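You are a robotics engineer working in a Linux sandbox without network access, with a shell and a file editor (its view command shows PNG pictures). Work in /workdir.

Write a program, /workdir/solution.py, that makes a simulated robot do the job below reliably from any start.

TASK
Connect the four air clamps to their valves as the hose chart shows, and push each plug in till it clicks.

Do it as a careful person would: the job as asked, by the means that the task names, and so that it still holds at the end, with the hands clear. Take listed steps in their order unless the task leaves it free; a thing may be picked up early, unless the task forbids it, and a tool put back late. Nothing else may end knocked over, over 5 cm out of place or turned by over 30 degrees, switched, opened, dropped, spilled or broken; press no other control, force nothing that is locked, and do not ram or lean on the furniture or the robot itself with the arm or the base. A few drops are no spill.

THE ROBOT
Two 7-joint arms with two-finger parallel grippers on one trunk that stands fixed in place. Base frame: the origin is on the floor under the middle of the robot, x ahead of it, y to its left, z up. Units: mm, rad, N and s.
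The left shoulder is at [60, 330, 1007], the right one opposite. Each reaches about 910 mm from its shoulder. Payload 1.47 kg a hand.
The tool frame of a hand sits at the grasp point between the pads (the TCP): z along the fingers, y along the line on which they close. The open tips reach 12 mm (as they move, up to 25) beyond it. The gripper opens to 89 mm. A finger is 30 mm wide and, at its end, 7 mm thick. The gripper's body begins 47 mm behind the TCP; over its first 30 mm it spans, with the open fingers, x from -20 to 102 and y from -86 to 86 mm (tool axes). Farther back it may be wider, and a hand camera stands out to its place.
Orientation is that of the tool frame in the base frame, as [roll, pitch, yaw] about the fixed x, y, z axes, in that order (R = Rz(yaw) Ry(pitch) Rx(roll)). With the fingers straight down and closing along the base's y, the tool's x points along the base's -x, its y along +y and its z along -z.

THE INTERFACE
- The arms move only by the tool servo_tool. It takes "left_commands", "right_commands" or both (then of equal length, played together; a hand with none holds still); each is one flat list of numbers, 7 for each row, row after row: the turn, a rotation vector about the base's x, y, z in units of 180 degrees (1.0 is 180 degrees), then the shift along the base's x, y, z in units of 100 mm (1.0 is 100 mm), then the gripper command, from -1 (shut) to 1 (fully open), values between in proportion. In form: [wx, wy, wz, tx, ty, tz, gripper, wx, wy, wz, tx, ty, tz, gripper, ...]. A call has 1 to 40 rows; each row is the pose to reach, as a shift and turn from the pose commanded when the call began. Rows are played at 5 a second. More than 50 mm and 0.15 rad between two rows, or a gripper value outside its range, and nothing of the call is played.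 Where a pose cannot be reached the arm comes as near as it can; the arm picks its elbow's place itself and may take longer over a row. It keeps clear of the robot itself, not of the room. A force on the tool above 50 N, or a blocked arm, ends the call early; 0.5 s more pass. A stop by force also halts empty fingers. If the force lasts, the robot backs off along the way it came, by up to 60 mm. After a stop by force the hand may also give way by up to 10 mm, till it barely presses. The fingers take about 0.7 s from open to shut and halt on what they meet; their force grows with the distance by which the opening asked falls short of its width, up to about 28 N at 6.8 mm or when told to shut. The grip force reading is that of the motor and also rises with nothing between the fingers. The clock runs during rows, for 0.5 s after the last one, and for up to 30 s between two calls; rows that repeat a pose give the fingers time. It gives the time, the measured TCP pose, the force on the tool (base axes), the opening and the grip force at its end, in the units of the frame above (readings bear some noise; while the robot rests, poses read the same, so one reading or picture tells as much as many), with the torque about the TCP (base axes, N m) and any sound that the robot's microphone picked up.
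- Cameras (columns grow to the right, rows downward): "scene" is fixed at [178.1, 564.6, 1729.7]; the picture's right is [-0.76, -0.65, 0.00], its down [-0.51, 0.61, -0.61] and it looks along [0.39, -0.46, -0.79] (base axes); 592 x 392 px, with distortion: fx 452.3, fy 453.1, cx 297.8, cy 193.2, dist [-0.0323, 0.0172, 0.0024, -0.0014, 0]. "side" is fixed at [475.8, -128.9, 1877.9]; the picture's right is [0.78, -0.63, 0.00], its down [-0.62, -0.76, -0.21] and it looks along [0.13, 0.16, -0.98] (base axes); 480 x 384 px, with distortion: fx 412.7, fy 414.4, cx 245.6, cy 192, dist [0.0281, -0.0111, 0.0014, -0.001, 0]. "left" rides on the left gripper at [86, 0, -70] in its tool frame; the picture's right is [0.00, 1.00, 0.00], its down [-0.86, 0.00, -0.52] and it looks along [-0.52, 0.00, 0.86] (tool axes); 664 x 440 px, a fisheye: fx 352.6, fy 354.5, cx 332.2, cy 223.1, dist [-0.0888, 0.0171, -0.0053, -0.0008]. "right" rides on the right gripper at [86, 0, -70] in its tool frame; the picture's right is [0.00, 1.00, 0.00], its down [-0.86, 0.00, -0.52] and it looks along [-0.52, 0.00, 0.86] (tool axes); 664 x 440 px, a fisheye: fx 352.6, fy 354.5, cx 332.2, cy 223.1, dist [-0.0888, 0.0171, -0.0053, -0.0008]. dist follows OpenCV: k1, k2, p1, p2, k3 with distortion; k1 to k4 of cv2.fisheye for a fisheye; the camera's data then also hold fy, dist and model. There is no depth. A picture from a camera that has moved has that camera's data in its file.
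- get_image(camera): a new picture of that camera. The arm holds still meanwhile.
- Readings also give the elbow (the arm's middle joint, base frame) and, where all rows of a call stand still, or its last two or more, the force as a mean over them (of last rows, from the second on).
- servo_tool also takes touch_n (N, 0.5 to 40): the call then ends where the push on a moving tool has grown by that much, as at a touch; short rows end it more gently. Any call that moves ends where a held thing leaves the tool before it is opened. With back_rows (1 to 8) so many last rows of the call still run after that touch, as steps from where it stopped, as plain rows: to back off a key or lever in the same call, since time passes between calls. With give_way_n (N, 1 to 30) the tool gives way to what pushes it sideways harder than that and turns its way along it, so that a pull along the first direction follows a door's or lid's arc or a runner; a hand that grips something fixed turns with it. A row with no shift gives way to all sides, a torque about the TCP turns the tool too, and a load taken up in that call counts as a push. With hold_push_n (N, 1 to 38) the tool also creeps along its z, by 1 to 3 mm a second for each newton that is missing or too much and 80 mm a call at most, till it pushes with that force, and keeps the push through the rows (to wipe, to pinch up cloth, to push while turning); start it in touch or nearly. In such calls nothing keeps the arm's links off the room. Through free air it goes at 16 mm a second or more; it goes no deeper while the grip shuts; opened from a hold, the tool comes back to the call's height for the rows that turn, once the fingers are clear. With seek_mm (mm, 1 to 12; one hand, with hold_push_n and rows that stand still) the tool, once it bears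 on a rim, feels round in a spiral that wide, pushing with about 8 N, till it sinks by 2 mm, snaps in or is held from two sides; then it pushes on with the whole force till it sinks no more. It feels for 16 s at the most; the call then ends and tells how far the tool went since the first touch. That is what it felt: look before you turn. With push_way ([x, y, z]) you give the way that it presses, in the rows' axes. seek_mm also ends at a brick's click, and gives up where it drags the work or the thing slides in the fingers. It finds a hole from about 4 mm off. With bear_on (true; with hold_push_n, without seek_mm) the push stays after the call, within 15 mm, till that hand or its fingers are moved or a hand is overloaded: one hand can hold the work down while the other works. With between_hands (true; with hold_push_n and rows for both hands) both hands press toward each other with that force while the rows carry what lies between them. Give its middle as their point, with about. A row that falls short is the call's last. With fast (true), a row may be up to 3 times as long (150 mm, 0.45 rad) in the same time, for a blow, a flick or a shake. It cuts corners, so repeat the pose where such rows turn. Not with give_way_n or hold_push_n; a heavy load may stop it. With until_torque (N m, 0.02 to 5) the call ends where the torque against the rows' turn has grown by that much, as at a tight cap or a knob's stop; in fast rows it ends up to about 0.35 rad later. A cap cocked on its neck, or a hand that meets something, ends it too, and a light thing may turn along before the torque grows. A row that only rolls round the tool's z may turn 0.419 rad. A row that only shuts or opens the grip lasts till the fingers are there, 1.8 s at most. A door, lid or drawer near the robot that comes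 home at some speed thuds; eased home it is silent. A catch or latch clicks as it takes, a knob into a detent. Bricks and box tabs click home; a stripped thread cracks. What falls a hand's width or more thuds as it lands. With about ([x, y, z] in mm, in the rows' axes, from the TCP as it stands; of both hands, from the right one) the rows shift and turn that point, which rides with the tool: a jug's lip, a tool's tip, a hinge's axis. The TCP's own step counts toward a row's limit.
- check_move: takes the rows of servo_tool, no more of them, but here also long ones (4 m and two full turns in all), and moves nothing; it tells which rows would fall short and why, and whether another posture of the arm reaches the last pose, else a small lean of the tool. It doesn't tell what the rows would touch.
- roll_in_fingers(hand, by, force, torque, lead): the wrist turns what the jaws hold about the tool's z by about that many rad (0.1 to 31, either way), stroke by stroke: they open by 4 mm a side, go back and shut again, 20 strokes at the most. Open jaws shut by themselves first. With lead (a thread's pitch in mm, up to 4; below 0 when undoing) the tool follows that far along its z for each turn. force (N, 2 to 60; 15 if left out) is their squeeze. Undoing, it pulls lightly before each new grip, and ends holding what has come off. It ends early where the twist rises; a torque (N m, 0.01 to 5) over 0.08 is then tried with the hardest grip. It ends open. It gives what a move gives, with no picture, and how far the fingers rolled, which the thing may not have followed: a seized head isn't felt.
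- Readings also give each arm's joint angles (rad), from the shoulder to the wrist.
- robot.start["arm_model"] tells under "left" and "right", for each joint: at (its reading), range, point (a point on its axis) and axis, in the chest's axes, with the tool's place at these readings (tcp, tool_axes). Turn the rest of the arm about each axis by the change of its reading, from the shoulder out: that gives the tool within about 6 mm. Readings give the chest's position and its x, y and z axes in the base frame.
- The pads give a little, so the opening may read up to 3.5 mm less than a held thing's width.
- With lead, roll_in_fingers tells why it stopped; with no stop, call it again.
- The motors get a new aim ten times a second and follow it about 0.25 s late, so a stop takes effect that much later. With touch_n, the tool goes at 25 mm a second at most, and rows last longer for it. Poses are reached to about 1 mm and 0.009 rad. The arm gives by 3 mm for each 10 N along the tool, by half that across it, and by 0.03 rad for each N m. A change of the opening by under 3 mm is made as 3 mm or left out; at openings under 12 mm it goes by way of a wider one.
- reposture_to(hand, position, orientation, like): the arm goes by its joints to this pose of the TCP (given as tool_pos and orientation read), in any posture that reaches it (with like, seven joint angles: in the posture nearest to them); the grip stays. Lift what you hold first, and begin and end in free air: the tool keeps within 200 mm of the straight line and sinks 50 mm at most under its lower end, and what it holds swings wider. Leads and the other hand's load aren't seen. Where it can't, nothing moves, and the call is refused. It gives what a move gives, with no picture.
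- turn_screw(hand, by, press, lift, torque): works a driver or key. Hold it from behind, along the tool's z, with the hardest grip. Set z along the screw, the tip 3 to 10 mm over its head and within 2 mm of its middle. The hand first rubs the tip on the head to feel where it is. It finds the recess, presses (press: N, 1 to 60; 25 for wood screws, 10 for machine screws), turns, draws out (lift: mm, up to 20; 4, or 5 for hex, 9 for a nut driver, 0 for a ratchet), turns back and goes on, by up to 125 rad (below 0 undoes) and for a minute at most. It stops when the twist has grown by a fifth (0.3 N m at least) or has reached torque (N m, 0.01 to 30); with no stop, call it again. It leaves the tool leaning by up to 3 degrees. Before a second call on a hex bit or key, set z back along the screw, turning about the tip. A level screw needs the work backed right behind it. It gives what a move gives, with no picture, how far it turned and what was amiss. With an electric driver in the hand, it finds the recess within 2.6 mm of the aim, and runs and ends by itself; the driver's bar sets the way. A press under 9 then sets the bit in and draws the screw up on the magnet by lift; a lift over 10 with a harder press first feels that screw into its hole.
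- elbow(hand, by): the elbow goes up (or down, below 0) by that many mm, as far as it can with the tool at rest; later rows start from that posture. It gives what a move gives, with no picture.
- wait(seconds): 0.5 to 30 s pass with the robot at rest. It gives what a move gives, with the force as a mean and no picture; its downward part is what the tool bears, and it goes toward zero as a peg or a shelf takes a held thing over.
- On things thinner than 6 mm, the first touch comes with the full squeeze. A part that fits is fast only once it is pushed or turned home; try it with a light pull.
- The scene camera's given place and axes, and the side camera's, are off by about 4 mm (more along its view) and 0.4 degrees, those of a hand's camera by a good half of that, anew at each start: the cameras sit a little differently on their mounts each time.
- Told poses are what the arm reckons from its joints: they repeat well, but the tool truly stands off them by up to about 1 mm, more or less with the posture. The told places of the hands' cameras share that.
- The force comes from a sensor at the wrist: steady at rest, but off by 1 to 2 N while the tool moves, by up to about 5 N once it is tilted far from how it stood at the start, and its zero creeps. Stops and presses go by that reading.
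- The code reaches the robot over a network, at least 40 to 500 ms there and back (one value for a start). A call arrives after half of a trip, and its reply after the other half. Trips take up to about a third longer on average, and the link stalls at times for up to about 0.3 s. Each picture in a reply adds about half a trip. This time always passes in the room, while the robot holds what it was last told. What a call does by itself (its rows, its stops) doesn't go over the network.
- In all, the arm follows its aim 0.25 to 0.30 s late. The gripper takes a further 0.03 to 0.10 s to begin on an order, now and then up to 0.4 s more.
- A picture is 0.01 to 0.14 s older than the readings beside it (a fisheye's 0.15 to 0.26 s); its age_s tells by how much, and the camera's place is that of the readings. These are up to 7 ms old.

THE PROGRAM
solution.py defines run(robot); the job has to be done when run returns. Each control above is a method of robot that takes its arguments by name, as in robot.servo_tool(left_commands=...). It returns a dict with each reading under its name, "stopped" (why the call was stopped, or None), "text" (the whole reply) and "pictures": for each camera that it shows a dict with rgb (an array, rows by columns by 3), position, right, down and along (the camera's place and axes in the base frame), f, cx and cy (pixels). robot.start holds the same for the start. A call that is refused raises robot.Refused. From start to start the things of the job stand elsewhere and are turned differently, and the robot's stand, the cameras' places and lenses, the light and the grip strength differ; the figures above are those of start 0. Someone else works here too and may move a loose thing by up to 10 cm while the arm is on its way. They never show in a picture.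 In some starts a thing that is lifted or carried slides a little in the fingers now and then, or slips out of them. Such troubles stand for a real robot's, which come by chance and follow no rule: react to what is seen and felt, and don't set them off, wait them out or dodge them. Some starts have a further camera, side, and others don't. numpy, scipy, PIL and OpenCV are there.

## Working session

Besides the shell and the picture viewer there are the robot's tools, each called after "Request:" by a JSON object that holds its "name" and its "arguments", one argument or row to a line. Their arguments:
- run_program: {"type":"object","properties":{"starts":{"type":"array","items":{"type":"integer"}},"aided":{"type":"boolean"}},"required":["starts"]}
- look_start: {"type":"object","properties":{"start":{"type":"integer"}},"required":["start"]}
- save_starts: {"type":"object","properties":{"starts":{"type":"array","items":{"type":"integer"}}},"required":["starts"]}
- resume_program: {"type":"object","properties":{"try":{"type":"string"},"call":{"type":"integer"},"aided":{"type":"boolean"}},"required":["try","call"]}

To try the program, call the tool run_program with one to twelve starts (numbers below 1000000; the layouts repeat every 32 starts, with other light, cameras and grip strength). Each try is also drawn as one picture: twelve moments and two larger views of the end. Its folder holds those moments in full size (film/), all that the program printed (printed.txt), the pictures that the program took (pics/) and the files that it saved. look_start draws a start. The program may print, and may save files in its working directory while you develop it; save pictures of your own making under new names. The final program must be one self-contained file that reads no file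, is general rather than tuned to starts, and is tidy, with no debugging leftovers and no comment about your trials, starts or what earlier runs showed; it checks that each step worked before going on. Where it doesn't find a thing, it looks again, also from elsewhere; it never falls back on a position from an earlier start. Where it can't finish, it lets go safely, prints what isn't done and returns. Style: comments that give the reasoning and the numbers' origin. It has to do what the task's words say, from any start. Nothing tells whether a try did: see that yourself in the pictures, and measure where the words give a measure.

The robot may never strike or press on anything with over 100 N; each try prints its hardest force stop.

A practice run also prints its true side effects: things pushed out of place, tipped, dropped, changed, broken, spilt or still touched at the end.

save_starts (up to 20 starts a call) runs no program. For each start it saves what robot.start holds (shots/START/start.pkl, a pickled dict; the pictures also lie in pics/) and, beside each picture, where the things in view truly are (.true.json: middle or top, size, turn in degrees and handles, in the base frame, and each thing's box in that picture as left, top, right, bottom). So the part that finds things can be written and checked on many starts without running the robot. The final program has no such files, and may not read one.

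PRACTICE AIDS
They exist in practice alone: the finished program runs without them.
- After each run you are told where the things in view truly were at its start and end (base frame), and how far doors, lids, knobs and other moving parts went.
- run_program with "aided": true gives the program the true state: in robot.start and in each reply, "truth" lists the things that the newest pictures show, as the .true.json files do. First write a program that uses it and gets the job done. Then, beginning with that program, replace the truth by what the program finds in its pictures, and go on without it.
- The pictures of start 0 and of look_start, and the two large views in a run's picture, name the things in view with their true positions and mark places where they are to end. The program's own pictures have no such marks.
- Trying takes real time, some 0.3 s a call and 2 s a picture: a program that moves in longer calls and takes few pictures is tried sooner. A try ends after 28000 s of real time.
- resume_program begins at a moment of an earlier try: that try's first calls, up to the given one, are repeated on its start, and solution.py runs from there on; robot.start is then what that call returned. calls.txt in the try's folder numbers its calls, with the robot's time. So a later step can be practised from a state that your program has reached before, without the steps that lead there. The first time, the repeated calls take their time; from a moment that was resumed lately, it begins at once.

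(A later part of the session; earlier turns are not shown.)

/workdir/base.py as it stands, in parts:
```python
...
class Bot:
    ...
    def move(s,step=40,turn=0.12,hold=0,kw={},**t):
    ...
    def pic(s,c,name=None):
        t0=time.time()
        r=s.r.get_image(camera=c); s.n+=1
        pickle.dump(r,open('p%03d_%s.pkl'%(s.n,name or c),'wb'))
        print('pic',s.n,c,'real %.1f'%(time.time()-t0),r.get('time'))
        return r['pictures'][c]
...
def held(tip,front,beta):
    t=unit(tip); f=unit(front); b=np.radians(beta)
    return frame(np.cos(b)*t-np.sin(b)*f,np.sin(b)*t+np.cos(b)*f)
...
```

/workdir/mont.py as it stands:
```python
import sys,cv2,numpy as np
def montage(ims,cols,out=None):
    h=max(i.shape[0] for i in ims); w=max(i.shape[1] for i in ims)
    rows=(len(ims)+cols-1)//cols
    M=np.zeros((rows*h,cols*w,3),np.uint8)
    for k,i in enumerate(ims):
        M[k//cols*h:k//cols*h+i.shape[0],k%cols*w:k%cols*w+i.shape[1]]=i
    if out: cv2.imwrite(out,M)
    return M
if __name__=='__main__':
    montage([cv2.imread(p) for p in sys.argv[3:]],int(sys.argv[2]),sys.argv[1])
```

Request:
{"name": "resume_program", "arguments": {
  "try": "004_start0",
  "call": 23
}}

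```text
start 0: the program ran to its end; ended at 80 s after 34 calls; force stops 0; side effects: none; picture: runs/005_start0/film.png
truly, at the start (base frame, mm): blue hose middle [618.0, 442.0, 743.0]; blue hose plug middle [582.0, 342.0, 746.0], turned 105.0 degrees; blue hose plug middle [548.0, 360.0, 746.0], turned 52.0 degrees; yellow hose middle [549.0, -259.0, 743.0]; yellow hose plug middle [571.0, -154.0, 746.0], turned 88.0 degrees; yellow hose plug middle [533.0, -153.0, 746.0], turned 88.0 degrees; blue hose middle [664.0, -245.0, 743.0]; blue hose plug middle [660.0, -138.0, 746.0], turned 102.0 degrees; blue hose plug middle [623.0, -146.0, 746.0], turned 102.0 degrees; yellow hose middle [721.0, 461.0, 744.0]; yellow hose plug middle [724.0, 357.0, 746.0], turned -84.0 degrees; yellow hose plug middle [683.0, 364.0, 746.0], turned -109.0 degrees; blue hose middle [836.0, 311.0, 743.0]; blue hose plug middle [817.0, 205.0, 746.0], turned 3.0 degrees; blue hose plug middle [781.0, 219.0, 746.0], turned 41.0 degrees; yellow hose middle [833.0, -189.0, 743.0]
truly, at the end (base frame, mm): blue hose middle [618.0, 442.0, 743.0]; blue hose plug middle [582.0, 342.0, 746.0], turned 105.0 degrees; blue hose plug middle [548.0, 360.0, 746.0], turned 52.0 degrees; yellow hose middle [689.0, -36.0, 805.0]; yellow hose plug middle [623.0, -58.0, 811.0], turned 31.0 degrees; yellow hose plug middle [697.0, -153.0, 750.0], turned 146.0 degrees; blue hose middle [664.0, -245.0, 743.0]; blue hose plug middle [660.0, -138.0, 746.0], turned 102.0 degrees; blue hose plug middle [623.0, -146.0, 746.0], turned 114.0 degrees; yellow hose middle [721.0, 461.0, 744.0]; yellow hose plug middle [724.0, 357.0, 746.0], turned -84.0 degrees; yellow hose plug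 middle [683.0, 364.0, 746.0], turned -109.0 degrees; blue hose middle [836.0, 311.0, 743.0]; blue hose plug middle [817.0, 205.0, 746.0], turned 3.0 degrees; blue hose plug middle [781.0, 219.0, 746.0], turned 41.0 degrees; yellow hose middle [833.0, -189.0, 743.0]
rce: [-1.1, 2.1, -2.23]
left_moment: [-0.37, -0.07, 0.12]
left_width: 88.7
left_grasp_force: 0.0
left_joint angles: [0.62, 0.911, -0.679, 1.871, 2.026, 1.792, -2.52]
left_elbow: [287.9, 208.0, 1153.9]
right_tool_pos: [601.6, -58.7, 822.2]
right_orientation: [-3.133, 0.541, -3.112]
right_force: [2.0, -7.7, 8.6]
right_mean force: [-0.4, -0.65, 6.57]
right_moment: [-0.21, -0.51, -0.14]
right_width: 11.2
right_grasp_force: 28.3
right_joint angles: [0.869, 0.478, -0.421, 2.091, -0.504, 0.15, -2.149]
right_elbow: [190.9, -208.0, 1244.9]
right joints allow a turn about the tool's z of: [6.283, -1.222]
the right tool went since the first touch: [-1.4, -0.4, -5.0]
chest position: [0.0, -0.4, 1006.7]
chest axes: [[1.0, 0.0, 0.0001], [0.0, 1.0, 0.0002], [-0.0001, -0.0002, 1.0]]
pic 17 left real 1.1 None
pic 18 right real 0.9 None
move 5 t 76.0 real 1.7 stopped in row 4 (right hand): the force on the tool changed by as much as was asked; the commanded pose now lies on the row's line, as far along as the tool got []
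   right [601.8 -58.5 822.5] err [ 0.2  0.2 -9.7] 0.019 F [-0.5, -0.4, -0.6] w 11.2 27.6 q [0.853, 0.475, -0.4, 2.082, -0.496, 0.173, -2.154]
time: 76.0
left_tool_pos: [607.3, 68.7, 838.4]
left_orientation: [-3.122, -1.478, -1.468]
left_force: [-1.1, 2.0, -2.3]
left_moment: [-0.36, -0.07, 0.11]
left_width: 88.7
left_grasp_force: 0.1
left_joint angles: [0.62, 0.911, -0.679, 1.871, 2.026, 1.792, -2.52]
left_elbow: [287.9, 208.0, 1153.9]
right_tool_pos: [601.8, -58.5, 822.5]
right_orientation: [-3.133, 0.531, -3.121]
right_force: [-0.5, -0.4, -0.6]
right_moment: [0.01, -0.2, 0.03]
right_width: 11.2
right_grasp_force: 27.6
right_joint angles: [0.853, 0.475, -0.4, 2.082, -0.496, 0.173, -2.154]
right_elbow: [192.1, -209.9, 1244.9]
right joints allow a turn about the tool's z of: [6.283, -1.222]
chest position: [0.1, -0.2, 1006.7]
chest axes: [[1.0, 0.0, 0.0], [0.0, 1.0, 0.0], [0.0, 0.0, 1.0]]
stopped in row 4 (right hand): the force on the tool changed by as much as was asked; the commanded pose now lies on the row's line, as far along as the tool got
pic 19 left real 0.9 None
move 1 t 77.8 real 1.0 None []
   right [601.9 -58.4 822.5] err [0.1 0.1 0. ] 0.002 F [-1.1, -0.5, -1.0] w 25.1 0.1 q [0.85, 0.475, -0.394, 2.079, -0.483, 0.183, -2.147]
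move 3 t 79.1 real 0.6 None []
   right [560.4 -58.5 891.6] err [-1.4  0.  -0.2] 0.002 F [-1.4, -0.4, -1.6] w 25.1 0.0 q [0.927, 0.22, -0.412, 2.19, -0.553, 0.34, -2.11]
pic 20 left real 1.1 None
pic 21 right real 0.9 None
```

```bash
cd /workdir; grep -v "^pic\|^left_\|^chest" runs/005*/printed.txt | head -50; ls runs/005*/pics/*.png; python3 mont.py v/a.png 3 $(ls runs/005*/pics/*.png | tail -9)
```

```text
move 3 t 46.4 real 0.9 None []
   left [450.6 167.  947.2] err [0.1 0.3 0.2] 0.004 F [-1.9, 2.2, -2.2] w 88.7 0.1 q [0.862, 0.656, -0.939, 2.756, 2.356, 2.388, -2.779]
go t 49.2 real 3.1 None right [ 600.2 -150.  1099.7] err [ 0.2  0.  -0.3] 0.006 q [0.742, -0.056, -0.354, 1.906, -0.283, 0.82, -2.615] [ 0.89 -0.06 -0.5   1.91 -0.3   0.82 -2.6 ]
move 7 t 51.5 real 2.8 None []
   right [601.3 -59.  840.6] err [-0.4 -0.5 -0.3] 0.007 F [-1.0, -0.7, -1.0] w 12.7 27.5 q [0.894, 0.436, -0.433, 2.089, -0.428, 0.208, -2.201]
go t 53.4 real 2.1 None left [607.1  68.6 838.3] err [-0.2 -0.   0.4] 0.002 q [0.62, 0.913, -0.679, 1.869, 2.026, 1.794, -2.52] [ 0.67  0.94 -0.74  1.87  2.07  1.83 -2.5 ]
move 7 t 56.1 real 2.4 stopped in row 7 (right hand): the force on the tool changed by as much as was asked; the commanded pose now lies on the row's line, as far along as the tool got []
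   right [602.6 -58.  827.8] err [0.9 0.5 5.9] 0.006 F [-1.1, -0.5, -0.8] w 12.7 27.6 q [0.887, 0.471, -0.429, 2.08, -0.431, 0.183, -2.187]
time: 56.1
right_tool_pos: [602.6, -58.0, 827.8]
right_orientation: [3.141, 0.529, 3.138]
right_force: [-1.1, -0.5, -0.8]
right_moment: [0.05, -0.25, 0.04]
right_width: 12.7
right_grasp_force: 27.6
right_joint angles: [0.887, 0.471, -0.429, 2.08, -0.431, 0.183, -2.187]
right_elbow: [188.0, -207.8, 1246.3]
right joints allow a turn about the tool's z of: [6.283, -1.222]
stopped in row 7 (right hand): the force on the tool changed by as much as was asked; the commanded pose now lies on the row's line, as far along as the tool got
time: 73.9
right_tool_pos: [601.6, -58.7, 822.2]
right_orientation: [-3.133, 0.541, -3.112]
right_force: [2.0, -7.7, 8.6]
right_mean force: [-0.4, -0.65, 6.57]
right_moment: [-0.21, -0.51, -0.14]
right_width: 11.2
right_grasp_force: 28.3
right_joint angles: [0.869, 0.478, -0.421, 2.091, -0.504, 0.15, -2.149]
right_elbow: [190.9, -208.0, 1244.9]
right joints allow a turn about the tool's z of: [6.283, -1.222]
the right tool went since the first touch: [-1.4, -0.4, -5.0]
move 5 t 76.0 real 1.7 stopped in row 4 (right hand): the force on the tool changed by as much as was asked; the commanded pose now lies on the row's line, as far along as the tool got []
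   right [601.8 -58.5 822.5] err [ 0.2  0.2 -9.7] 0.019 F [-0.5, -0.4, -0.6] w 11.2 27.6 q [0.853, 0.475, -0.4, 2.082, -0.496, 0.173, -2.154]
time: 76.0
right_tool_pos: [601.8, -58.5, 822.5]
right_orientation: [-3.133, 0.531, -3.121]
right_force: [-0.5, -0.4, -0.6]
right_moment: [0.01, -0.2, 0.03]
right_width: 11.2
right_grasp_force: 27.6
right_joint angles: [0.853, 0.475, -0.4, 2.082, -0.496, 0.173, -2.154]
right_elbow: [192.1, -209.9, 1244.9]
right joints allow a turn about the tool's z of: [6.283, -1.222]
stopped in row 4 (right hand): the force on the tool changed by as much as was asked; the commanded pose now lies on the row's line, as far along as the tool got
move 1 t 77.8 real 1.0 None []
   right [601.9 -58.4 822.5] err [0.1 0.1 0. ] 0.002 F [-1.1, -0.5, -1.0] w 25.1 0.1 q [0.85, 0.475, -0.394, 2.079, -0.483, 0.183, -2.147]
move 3 t 79.1 real 0.6 None []
   right [560.4 -58.5 891.6] err [-1.4  0.  -0.2] 0.002 F [-1.4, -0.4, -1.6] w 25.1 0.0 q [0.927, 0.22, -0.412, 2.19, -0.553, 0.34, -2.11]
runs/005_start0/pics/028_right.png
runs/005_start0/pics/030_left.png
runs/005_start0/pics/031_left.png
runs/005_start0/pics/032_left.png
runs/005_start0/pics/035_left.png
runs/005_start0/pics/036_left.png
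runs/005_start0/pics/037_left.png
runs/005_start0/pics/039_left.png
runs/005_start0/pics/040_left.png
runs/005_start0/pics/041_left.png
runs/005_start0/pics/044_left.png
runs/005_start0/pics/045_left.png
runs/005_start0/pics/046_left.png
runs/005_start0/pics/053_left.png
runs/005_start0/pics/054_right.png
runs/005_start0/pics/056_left.png
runs/005_start0/pics/057_right.png
runs/005_start0/pics/060_left.png
runs/005_start0/pics/061_right.png
runs/005_start0/pics/063_left.png
runs/005_start0/pics/067_left.png
runs/005_start0/pics/068_right.png
```

View /workdir/v/a.png

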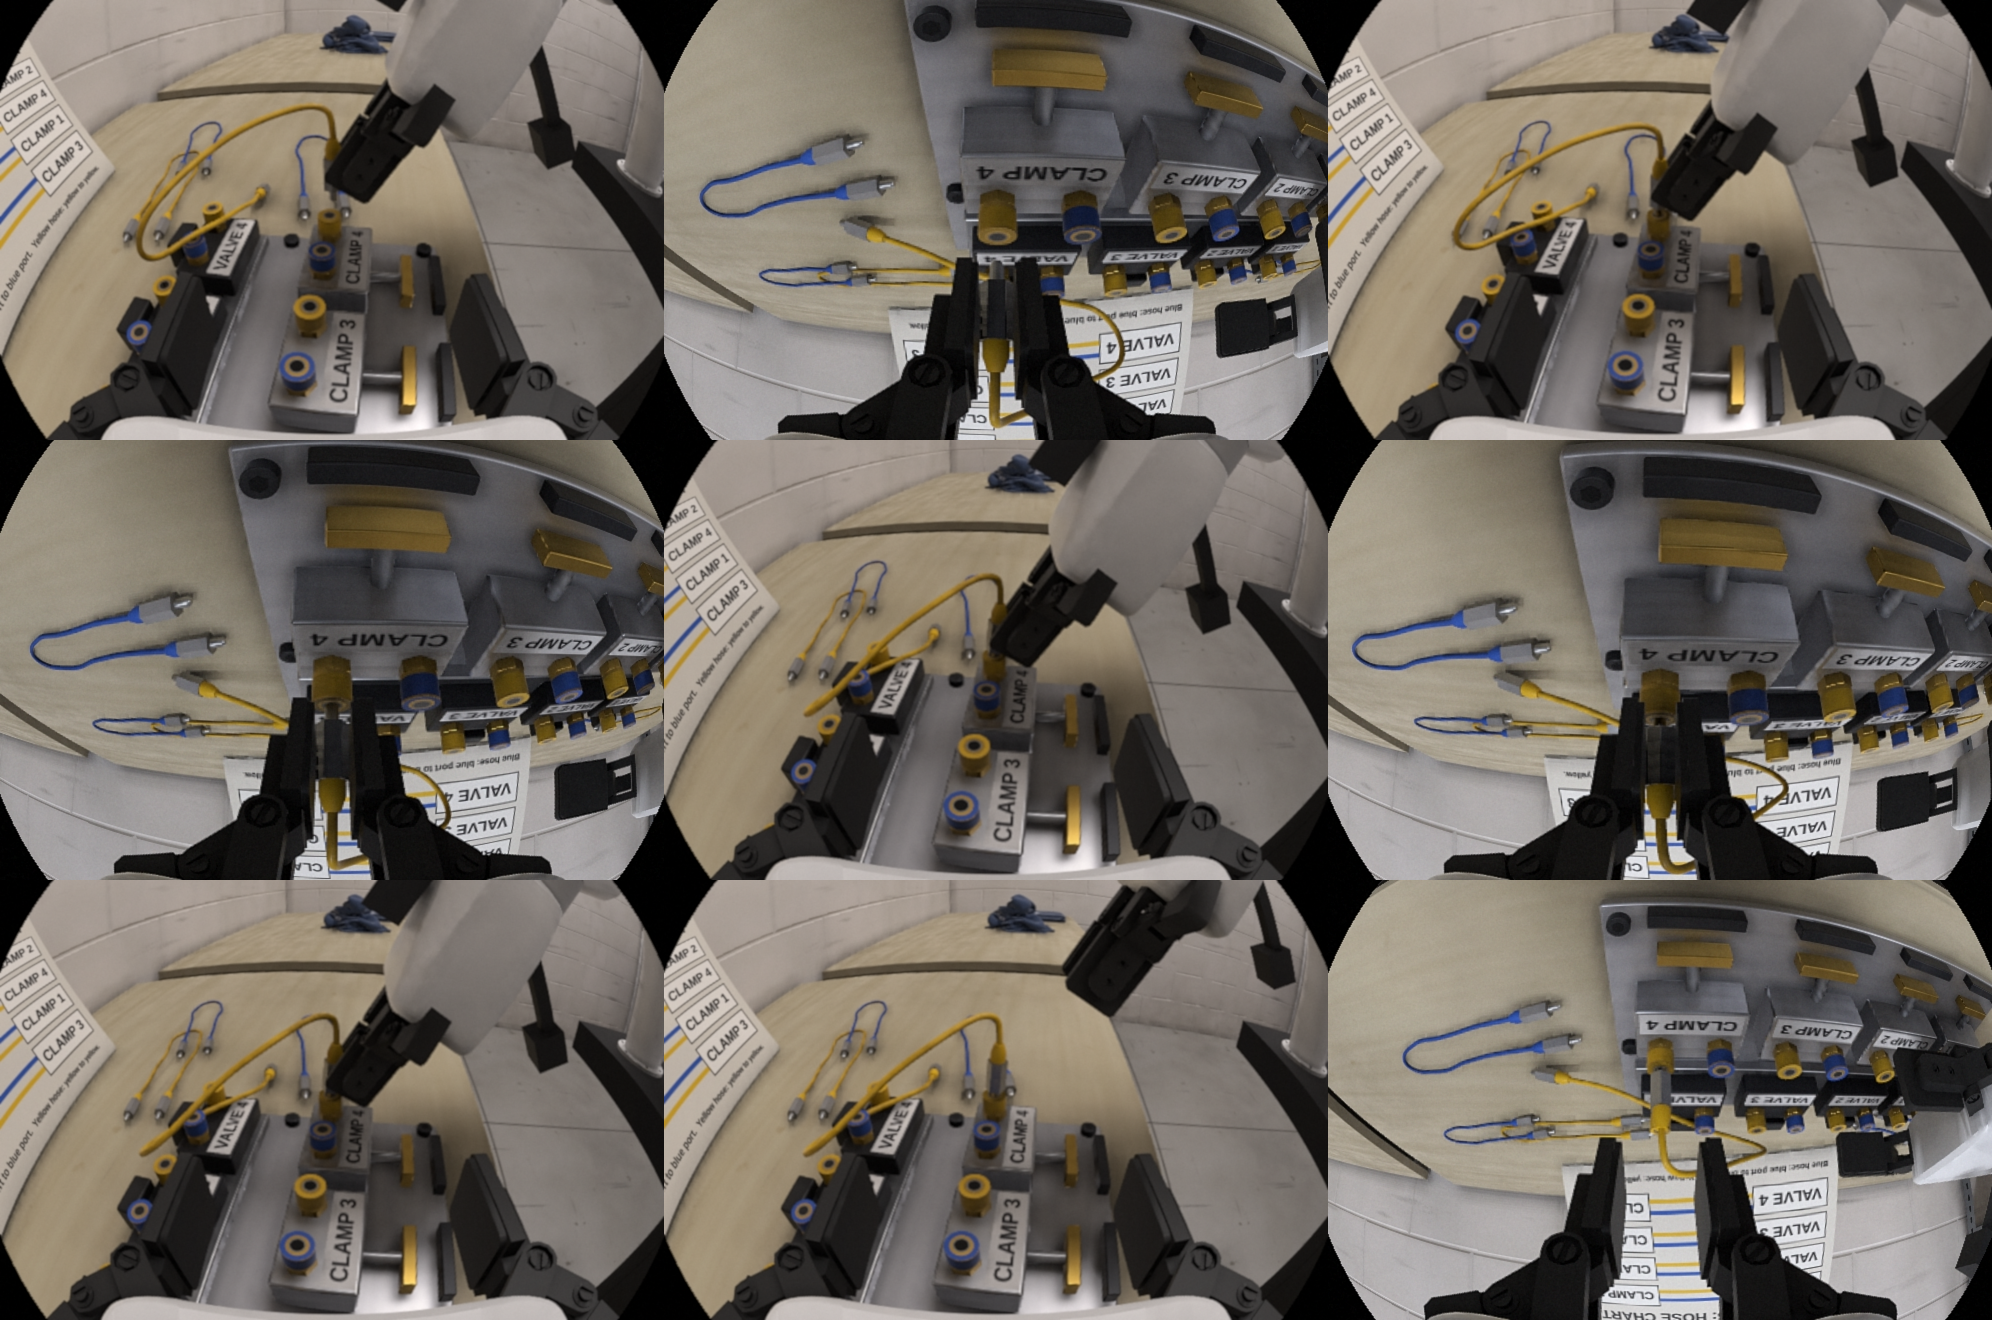

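```bash
cd /workdir; cat runs/005*/calls.txt | tail -22; cat kin.py base.py > solution.py; cat >> solution.py <<'E'
def run(robot):
    b=Bot(robot)
    for k in range(16):
        r=robot.servo_tool(right_commands=[0,0,0,0,0,-0.012,-1]*3); b.last=r
        print(k,r['right_tool_pos'],r['right_orientation'],r['right_force'],r['right_moment'],r['right_width'],[ (a,v) for a,v in r.items() if not a.startswith(('left','right','chest','text','pict'))])
        if r['right_force'][2]>32: break
    b.pic('left');b.pic('right')
    for k in range(22):
        r=robot.servo_tool(right_commands=[0,0,0,0,0,0.012,-1]*3); b.last=r
        print(k,r['right_tool_pos'],r['right_orientation'],r['right_force'],r['right_moment'],r['right_width'],[ (a,v) for a,v in r.items() if not a.startswith(('left','right','chest','text','pict'))])
        if r['right_force'][2]<-12: break
    b.pic('left');b.pic('right')
E
python3 - <<'E'
from geo import *
from mont import montage
import glob
fs=sorted(glob.glob('runs/005*/pics/*left.png'))
montage([cv2.resize(cv2.imread(f)[270:400,320:410],None,fx=2,fy=2) for f in fs if '000' not in f.split('/')[-1]][-17:-5],12,'v/a.png')
E
```

```text
36 44.4 s wait
37 44.5 s get_image
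38 44.8 s get_image
39 45.0 s get_image
40 46.4 s servo_tool
41 49.2 s reposture_to
42 51.5 s servo_tool
43 53.4 s reposture_to
44 53.6 s get_image
45 53.9 s get_image
46 56.1 s servo_tool
47 56.2 s get_image
48 56.5 s get_image
49 73.9 s servo_tool
50 74.1 s get_image
51 74.3 s get_image
52 76.0 s servo_tool
53 76.2 s get_image
54 77.8 s servo_tool
55 79.1 s servo_tool
56 79.2 s get_image
57 79.5 s get_image
```

View /workdir/v/a.png

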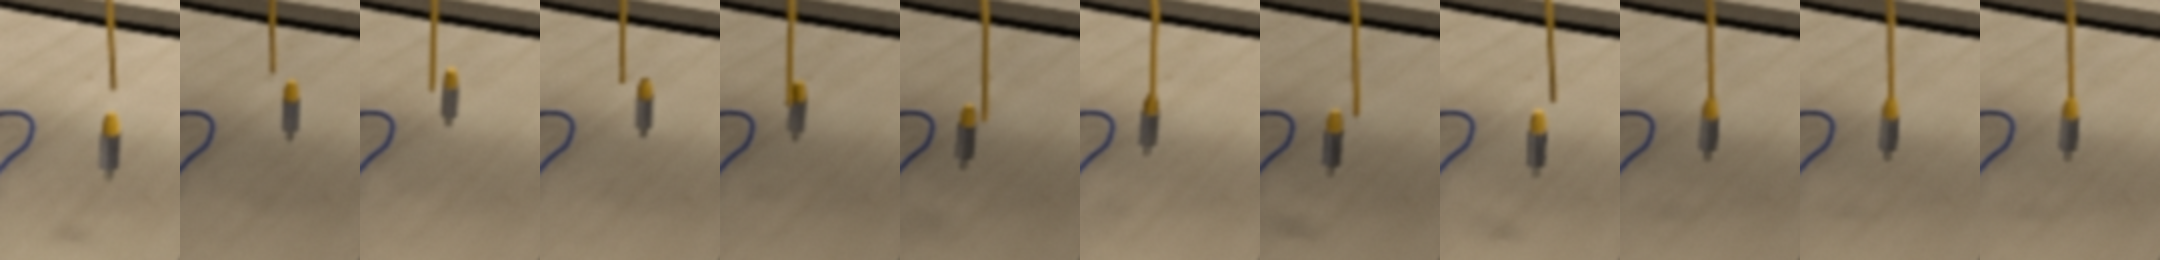

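Request:
{"name": "resume_program", "arguments": {
  "try": "005_start0",
  "call": 46
}}

```text
start 0: the program ran to its end; ended at 107 s after 42 calls; force stops 0; side effects: yellow hose a is still touched; picture: runs/006_start0/film.png
truly, at the start (base frame, mm): blue hose middle [618.0, 442.0, 743.0]; blue hose plug middle [582.0, 342.0, 746.0], turned 105.0 degrees; blue hose plug middle [548.0, 360.0, 746.0], turned 52.0 degrees; yellow hose middle [549.0, -259.0, 743.0]; yellow hose plug middle [571.0, -154.0, 746.0], turned 88.0 degrees; yellow hose plug middle [533.0, -153.0, 746.0], turned 88.0 degrees; blue hose middle [664.0, -245.0, 743.0]; blue hose plug middle [660.0, -138.0, 746.0], turned 102.0 degrees; blue hose plug middle [623.0, -146.0, 746.0], turned 102.0 degrees; yellow hose middle [721.0, 461.0, 744.0]; yellow hose plug middle [724.0, 357.0, 746.0], turned -84.0 degrees; yellow hose plug middle [683.0, 364.0, 746.0], turned -109.0 degrees; blue hose middle [836.0, 311.0, 743.0]; blue hose plug middle [817.0, 205.0, 746.0], turned 3.0 degrees; blue hose plug middle [781.0, 219.0, 746.0], turned 41.0 degrees; yellow hose middle [833.0, -189.0, 743.0]
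truly, at the end (base frame, mm): blue hose middle [618.0, 442.0, 743.0]; blue hose plug middle [582.0, 342.0, 746.0], turned 105.0 degrees; blue hose plug middle [548.0, 360.0, 746.0], turned 52.0 degrees; yellow hose middle [692.0, -42.0, 819.0]; yellow hose plug middle [622.0, -58.0, 823.0], turned -2.0 degrees; yellow hose plug middle [704.0, -155.0, 749.0], turned 180.0 degrees; blue hose middle [664.0, -245.0, 743.0]; blue hose plug middle [660.0, -138.0, 746.0], turned 102.0 degrees; blue hose plug middle [623.0, -146.0, 746.0], turned 114.0 degrees; yellow hose middle [721.0, 461.0, 744.0]; yellow hose plug middle [724.0, 357.0, 746.0], turned -84.0 degrees; yellow hose plug middle [683.0, 364.0, 746.0], turned -109.0 degrees; blue hose middle [836.0, 311.0, 743.0]; blue hose plug middle [817.0, 205.0, 746.0], turned 3.0 degrees; blue hose plug middle [781.0, 219.0, 746.0], turned 41.0 degrees; yellow hose middle [833.0, -189.0, 743.0]
02] 13.3 [('stopped', None), ('time', 81.6)]
3 [605.6, -58.1, 822.2] [3.14, 0.541, 3.14] [0.9, -2.6, 10.2] [-0.04, -0.58, -0.01] 13.3 [('stopped', None), ('time', 83.0)]
4 [605.6, -58.1, 822.2] [3.14, 0.54, 3.14] [1.6, -2.2, 8.8] [-0.04, -0.57, 0.0] 12.7 [('stopped', None), ('time', 84.3)]
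5 [605.5, -58.1, 822.2] [3.14, 0.54, 3.142] [2.6, -1.8, 7.1] [-0.01, -0.54, 0.02] 12.7 [('stopped', None), ('time', 85.6)]
6 [605.1, -58.3, 822.4] [-3.142, 0.536, -3.14] [2.9, -0.2, 4.5] [-0.02, -0.48, 0.02] 12.7 [('stopped', None), ('time', 86.9)]
7 [604.6, -58.3, 822.7] [3.141, 0.532, -3.138] [2.5, -0.7, 3.6] [0.0, -0.44, 0.02] 12.7 [('stopped', None), ('time', 88.2)]
8 [604.4, -58.3, 822.7] [-3.14, 0.531, -3.138] [2.8, -0.6, 2.2] [0.02, -0.45, 0.04] 12.7 [('stopped', None), ('time', 89.6)]
9 [603.6, -58.2, 822.8] [-3.14, 0.529, -3.138] [2.7, -0.2, 1.3] [0.01, -0.43, 0.04] 12.7 [('stopped', None), ('time', 90.9)]
10 [603.6, -58.2, 822.9] [-3.14, 0.527, -3.137] [1.9, -0.2, 0.4] [0.02, -0.37, 0.04] 12.7 [('stopped', None), ('time', 92.2)]
11 [603.5, -58.2, 822.9] [-3.14, 0.526, -3.137] [2.5, 0.3, -1.1] [0.01, -0.36, 0.03] 12.7 [('stopped', None), ('time', 93.5)]
12 [603.0, -58.4, 822.8] [-3.138, 0.523, -3.136] [3.2, 0.4, -2.8] [0.06, -0.35, 0.05] 12.7 [('stopped', None), ('time', 94.8)]
13 [602.7, -58.4, 822.9] [-3.138, 0.523, -3.136] [3.8, 0.9, -4.0] [0.06, -0.33, 0.05] 12.7 [('stopped', None), ('time', 96.2)]
14 [602.0, -58.3, 823.4] [-3.138, 0.52, -3.135] [5.0, 1.5, -6.5] [0.1, -0.27, 0.08] 12.7 [('stopped', None), ('time', 97.5)]
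15 [601.8, -58.7, 824.3] [-3.138, 0.518, -3.134] [3.0, 1.4, -6.2] [0.09, -0.26, 0.07] 12.7 [('stopped', None), ('time', 98.8)]
16 [601.6, -58.8, 829.1] [-3.138, 0.52, -3.137] [-1.2, -0.4, -1.1] [0.05, -0.21, 0.05] 12.7 [('stopped', None), ('time', 100.2)]
17 [602.0, -58.6, 830.3] [-3.138, 0.522, -3.137] [-1.3, -0.4, -1.2] [0.04, -0.24, 0.04] 12.7 [('stopped', None), ('time', 101.5)]
18 [602.0, -58.6, 831.2] [-3.138, 0.522, -3.137] [-1.1, -0.3, -1.0] [0.03, -0.19, 0.02] 12.7 [('stopped', None), ('time', 102.8)]
19 [601.9, -58.5, 832.5] [-3.138, 0.522, -3.137] [-1.3, 0.0, -1.2] [0.0, -0.24, 0.01] 12.7 [('stopped', None), ('time', 104.1)]
20 [601.2, -57.9, 834.2] [-3.138, 0.522, -3.137] [-1.2, -0.3, -1.3] [0.04, -0.23, 0.03] 12.7 [('stopped', None), ('time', 105.5)]
21 [601.6, -57.8, 835.2] [-3.138, 0.522, -3.137] [-1.3, -0.4, -1.2] [0.06, -0.23, 0.04] 12.7 [('stopped', None), ('time', 106.8)]
pic 3 left real 1.0 None
pic 4 right real 0.9 None
```

```bash
cd /workdir; head -24 runs/006*/printed.txt | cut -c1-170; python3 mont.py v/a.png 2 $(ls runs/006*/pics/*.png | tail -4)
```

```text
0 [602.7, -58.2, 828.6] [-3.136, 0.53, -3.134] [1.4, -0.8, 1.6] [0.06, -0.37, 0.04] 12.7 [('stopped', None), ('time', 57.4)]
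1 [602.7, -58.2, 828.1] [-3.136, 0.53, -3.134] [0.9, -1.1, 2.6] [0.04, -0.36, 0.04] 12.7 [('stopped', None), ('time', 58.7)]
2 [602.7, -58.2, 827.7] [-3.136, 0.53, -3.134] [0.5, -1.2, 3.3] [0.03, -0.36, 0.03] 12.7 [('stopped', None), ('time', 60.0)]
3 [602.8, -58.2, 827.3] [-3.136, 0.532, -3.134] [-0.6, -1.6, 4.9] [0.01, -0.39, 0.02] 12.7 [('stopped', None), ('time', 61.3)]
4 [602.8, -58.2, 826.8] [-3.136, 0.532, -3.134] [-1.0, -1.9, 5.8] [0.02, -0.39, 0.02] 12.7 [('stopped', None), ('time', 62.6)]
5 [602.6, -58.3, 826.5] [-3.14, 0.532, -3.14] [-2.1, -2.5, 7.9] [-0.01, -0.39, 0.01] 12.7 [('stopped', None), ('time', 64.0)]
6 [602.6, -58.2, 825.5] [-3.14, 0.532, -3.14] [-2.1, -2.4, 8.3] [-0.02, -0.37, 0.0] 12.7 [('stopped', None), ('time', 65.3)]
7 [602.6, -58.2, 825.3] [-3.14, 0.532, -3.14] [-2.7, -2.8, 9.4] [-0.03, -0.38, 0.0] 12.7 [('stopped', None), ('time', 66.6)]
8 [602.6, -58.2, 825.0] [-3.14, 0.534, -3.14] [-3.6, -2.9, 10.6] [-0.07, -0.41, -0.03] 12.7 [('stopped', None), ('time', 67.9)]
9 [602.8, -58.1, 825.0] [3.141, 0.536, -3.142] [-4.2, -3.3, 12.1] [-0.06, -0.43, -0.02] 12.7 [('stopped', None), ('time', 69.2)]
10 [603.5, -57.9, 824.4] [3.141, 0.537, 3.141] [-4.0, -3.5, 13.1] [-0.06, -0.44, -0.02] 12.7 [('stopped', None), ('time', 70.6)]
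11 [603.9, -58.0, 824.1] [3.14, 0.539, 3.14] [-3.4, -3.0, 13.8] [-0.09, -0.49, -0.04] 13.3 [('stopped', None), ('time', 71.9)]
12 [604.6, -58.1, 823.5] [3.138, 0.541, 3.14] [-3.0, -3.0, 14.5] [-0.09, -0.51, -0.04] 13.3 [('stopped', None), ('time', 73.2)]
13 [604.6, -58.1, 823.5] [3.138, 0.543, 3.138] [-2.4, -3.3, 15.0] [-0.07, -0.53, -0.03] 13.3 [('stopped', None), ('time', 74.5)]
14 [605.0, -58.1, 823.0] [3.136, 0.545, 3.138] [-3.2, -3.5, 16.3] [-0.1, -0.59, -0.05] 13.3 [('stopped', None), ('time', 75.8)]
15 [605.5, -58.1, 822.2] [3.136, 0.546, 3.138] [-3.3, -3.7, 17.1] [-0.08, -0.6, -0.03] 13.3 [('stopped', None), ('time', 77.2)]
pic 1 left real 1.0 None
pic 2 right real 1.0 None
0 [605.6, -58.1, 822.2] [3.138, 0.544, 3.138] [-1.8, -3.8, 15.0] [-0.08, -0.6, -0.03] 13.3 [('stopped', None), ('time', 79.0)]
1 [605.6, -58.1, 822.2] [3.138, 0.543, 3.138] [-0.9, -3.3, 13.4] [-0.09, -0.59, -0.04] 13.3 [('stopped', None), ('time', 80.3)]
2 [605.6, -58.1, 822.2] [3.138, 0.543, 3.138] [-0.1, -3.1, 11.9] [-0.06, -0.58, -0.02] 13.3 [('stopped', None), ('time', 81.6)]
3 [605.6, -58.1, 822.2] [3.14, 0.541, 3.14] [0.9, -2.6, 10.2] [-0.04, -0.58, -0.01] 13.3 [('stopped', None), ('time', 83.0)]
4 [605.6, -58.1, 822.2] [3.14, 0.54, 3.14] [1.6, -2.2, 8.8] [-0.04, -0.57, 0.0] 12.7 [('stopped', None), ('time', 84.3)]
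5 [605.5, -58.1, 822.2] [3.14, 0.54, 3.142] [2.6, -1.8, 7.1] [-0.01, -0.54, 0.02] 12.7 [('stopped', None), ('time', 85.6)]
```

View /workdir/v/a.png

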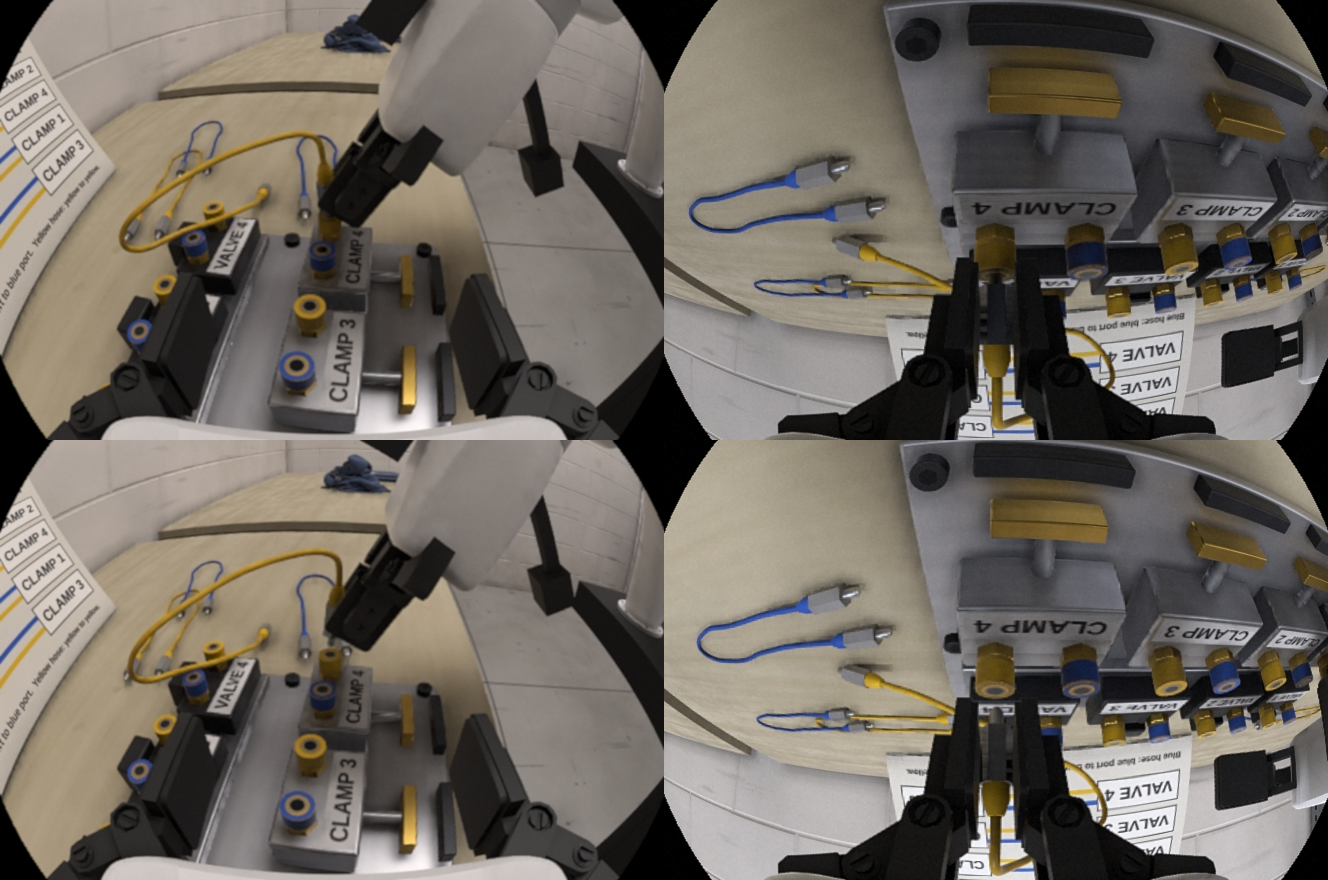

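```bash
cd /workdir; cat kin.py base.py > solution.py; cat >> solution.py <<'E'
def run(robot):
    b=Bot(robot)
    R=held([0,0,-1],[-1,0,0],30)
    p=np.array([622.8,-58.3,789+14.5])-R@np.array([-3,0,24.7])
    b.move(right=(p,R),step=20); b.move(right=(p,R)); b.pic('left')
    b.move(right=(p,R,-1),hold=3); b.pic('left'); b.pic('right')
    for k in range(24):
        r=robot.servo_tool(right_commands=[0,0,0,0,0,-0.015,-1]*2); b.last=r
        print(k,r['right_tool_pos'],r['right_orientation'],r['right_force'],r['right_moment'],r['right_width'],[ (a,v) for a,v in r.items() if not a.startswith(('left','right','chest','text','pict'))],r['text'].split('\n')[-1][:60])
        if r['right_force'][2]>32: break
    b.pic('left');b.pic('right')
    for k in range(32):
        r=robot.servo_tool(right_commands=[0,0,0,0,0,0.02,-1]*1); b.last=r
        print(k,r['right_tool_pos'],r['right_orientation'],r['right_force'],r['right_moment'],r['right_width'],[ (a,v) for a,v in r.items() if not a.startswith(('left','right','chest','text','pict'))])
        if r['right_force'][2]<-14: break
    b.pic('left')
E
```

```text
(no output)
```

Request:
{"name": "resume_program", "arguments": {
  "try": "005_start0",
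  "call": 55
}}

```text
start 0: the program ran to its end; ended at 135 s after 60 calls; force stops 0; side effects: yellow hose a is still touched; picture: runs/007_start0/film.png
truly, at the start (base frame, mm): blue hose middle [618.0, 442.0, 743.0]; blue hose plug middle [582.0, 342.0, 746.0], turned 105.0 degrees; blue hose plug middle [548.0, 360.0, 746.0], turned 52.0 degrees; yellow hose middle [549.0, -259.0, 743.0]; yellow hose plug middle [571.0, -154.0, 746.0], turned 88.0 degrees; yellow hose plug middle [533.0, -153.0, 746.0], turned 88.0 degrees; blue hose middle [664.0, -245.0, 743.0]; blue hose plug middle [660.0, -138.0, 746.0], turned 102.0 degrees; blue hose plug middle [623.0, -146.0, 746.0], turned 102.0 degrees; yellow hose middle [721.0, 461.0, 744.0]; yellow hose plug middle [724.0, 357.0, 746.0], turned -84.0 degrees; yellow hose plug middle [683.0, 364.0, 746.0], turned -109.0 degrees; blue hose middle [836.0, 311.0, 743.0]; blue hose plug middle [817.0, 205.0, 746.0], turned 3.0 degrees; blue hose plug middle [781.0, 219.0, 746.0], turned 41.0 degrees; yellow hose middle [833.0, -189.0, 743.0]
truly, at the end (base frame, mm): blue hose middle [618.0, 442.0, 743.0]; blue hose plug middle [582.0, 342.0, 746.0], turned 105.0 degrees; blue hose plug middle [548.0, 360.0, 746.0], turned 52.0 degrees; yellow hose middle [691.0, -39.0, 822.0]; yellow hose plug middle [623.0, -58.0, 848.0], turned 30.0 degrees; yellow hose plug middle [699.0, -153.0, 750.0], turned 171.0 degrees; blue hose middle [664.0, -245.0, 743.0]; blue hose plug middle [660.0, -138.0, 746.0], turned 102.0 degrees; blue hose plug middle [623.0, -146.0, 746.0], turned 114.0 degrees; yellow hose middle [721.0, 461.0, 744.0]; yellow hose plug middle [724.0, 357.0, 746.0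], turned -84.0 degrees; yellow hose plug middle [683.0, 364.0, 746.0], turned -109.0 degrees; blue hose middle [836.0, 311.0, 743.0]; blue hose plug middle [817.0, 205.0, 746.0], turned 3.0 degrees; blue hose plug middle [781.0, 219.0, 746.0], turned 41.0 degrees; yellow hose middle [833.0, -189.0, 743.0]
e', 117.6)]
13 [610.2, -58.4, 816.4] [-3.14, 0.527, -3.136] [10.3, 2.4, -5.3] [0.12, -0.39, 0.09] 11.2 [('stopped', None), ('time', 118.6)]
14 [610.0, -58.6, 817.4] [-3.14, 0.527, -3.136] [11.0, 3.0, -7.1] [0.1, -0.42, 0.06] 11.2 [('stopped', None), ('time', 119.5)]
15 [610.2, -58.6, 819.0] [-3.138, 0.524, -3.134] [8.5, 2.8, -7.3] [0.1, -0.38, 0.06] 11.2 [('stopped', None), ('time', 120.4)]
16 [609.9, -58.6, 820.6] [-3.138, 0.525, -3.135] [6.1, 1.4, -3.4] [0.08, -0.45, 0.05] 11.2 [('stopped', None), ('time', 121.3)]
17 [607.6, -58.6, 830.3] [-3.14, 0.525, -3.136] [-1.2, -0.3, -1.3] [0.03, -0.24, 0.03] 11.2 [('stopped', None), ('time', 122.2), ('heard', 'pop')]
18 [607.7, -58.5, 832.5] [-3.14, 0.525, -3.136] [-1.4, -0.1, -1.3] [0.02, -0.26, 0.02] 11.2 [('stopped', None), ('time', 123.2)]
19 [608.0, -58.5, 835.0] [-3.14, 0.525, -3.136] [-1.4, -0.3, -1.3] [0.04, -0.25, 0.04] 11.2 [('stopped', None), ('time', 124.1)]
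20 [607.9, -58.6, 836.8] [-3.14, 0.525, -3.136] [-1.4, -0.4, -1.3] [0.06, -0.26, 0.04] 11.2 [('stopped', None), ('time', 125.0)]
21 [607.8, -58.5, 838.6] [-3.14, 0.525, -3.136] [-1.1, -0.5, -1.4] [0.07, -0.23, 0.05] 11.2 [('stopped', None), ('time', 125.9)]
22 [608.0, -58.3, 840.5] [-3.14, 0.525, -3.136] [-1.1, -0.3, -1.3] [0.03, -0.22, 0.03] 11.2 [('stopped', None), ('time', 126.8)]
23 [608.0, -58.4, 842.6] [-3.14, 0.525, -3.136] [-1.0, -0.3, -1.5] [0.04, -0.23, 0.03] 11.2 [('stopped', None), ('time', 127.8)]
24 [607.8, -58.5, 844.6] [-3.14, 0.525, -3.136] [-1.2, -0.5, -1.3] [0.05, -0.23, 0.05] 11.2 [('stopped', None), ('time', 128.7)]
25 [608.0, -58.4, 846.7] [-3.14, 0.525, -3.136] [-1.3, -0.5, -1.1] [0.06, -0.24, 0.05] 11.2 [('stopped', None), ('time', 129.6)]
26 [608.2, -58.2, 848.8] [-3.14, 0.525, -3.136] [-1.2, -0.3, -1.4] [0.03, -0.24, 0.04] 11.2 [('stopped', None), ('time', 130.5)]
27 [608.2, -58.3, 850.6] [-3.14, 0.525, -3.136] [-1.3, -0.2, -1.4] [0.03, -0.25, 0.03] 11.2 [('stopped', None), ('time', 131.4)]
28 [608.1, -58.3, 852.5] [-3.14, 0.525, -3.136] [-1.3, -0.4, -1.3] [0.04, -0.24, 0.03] 11.2 [('stopped', None), ('time', 132.3)]
29 [608.2, -58.2, 854.8] [-3.14, 0.525, -3.136] [-1.3, -0.5, -1.3] [0.06, -0.25, 0.05] 11.2 [('stopped', None), ('time', 133.3)]
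30 [608.3, -58.3, 856.7] [-3.14, 0.525, -3.136] [-1.1, -0.4, -1.4] [0.05, -0.23, 0.04] 11.2 [('stopped', None), ('time', 134.2)]
31 [608.4, -58.0, 859.0] [-3.14, 0.525, -3.136] [-1.1, -0.4, -1.4] [0.04, -0.22, 0.03] 11.2 [('stopped', None), ('time', 135.1)]
pic 6 left real 1.0 None
```

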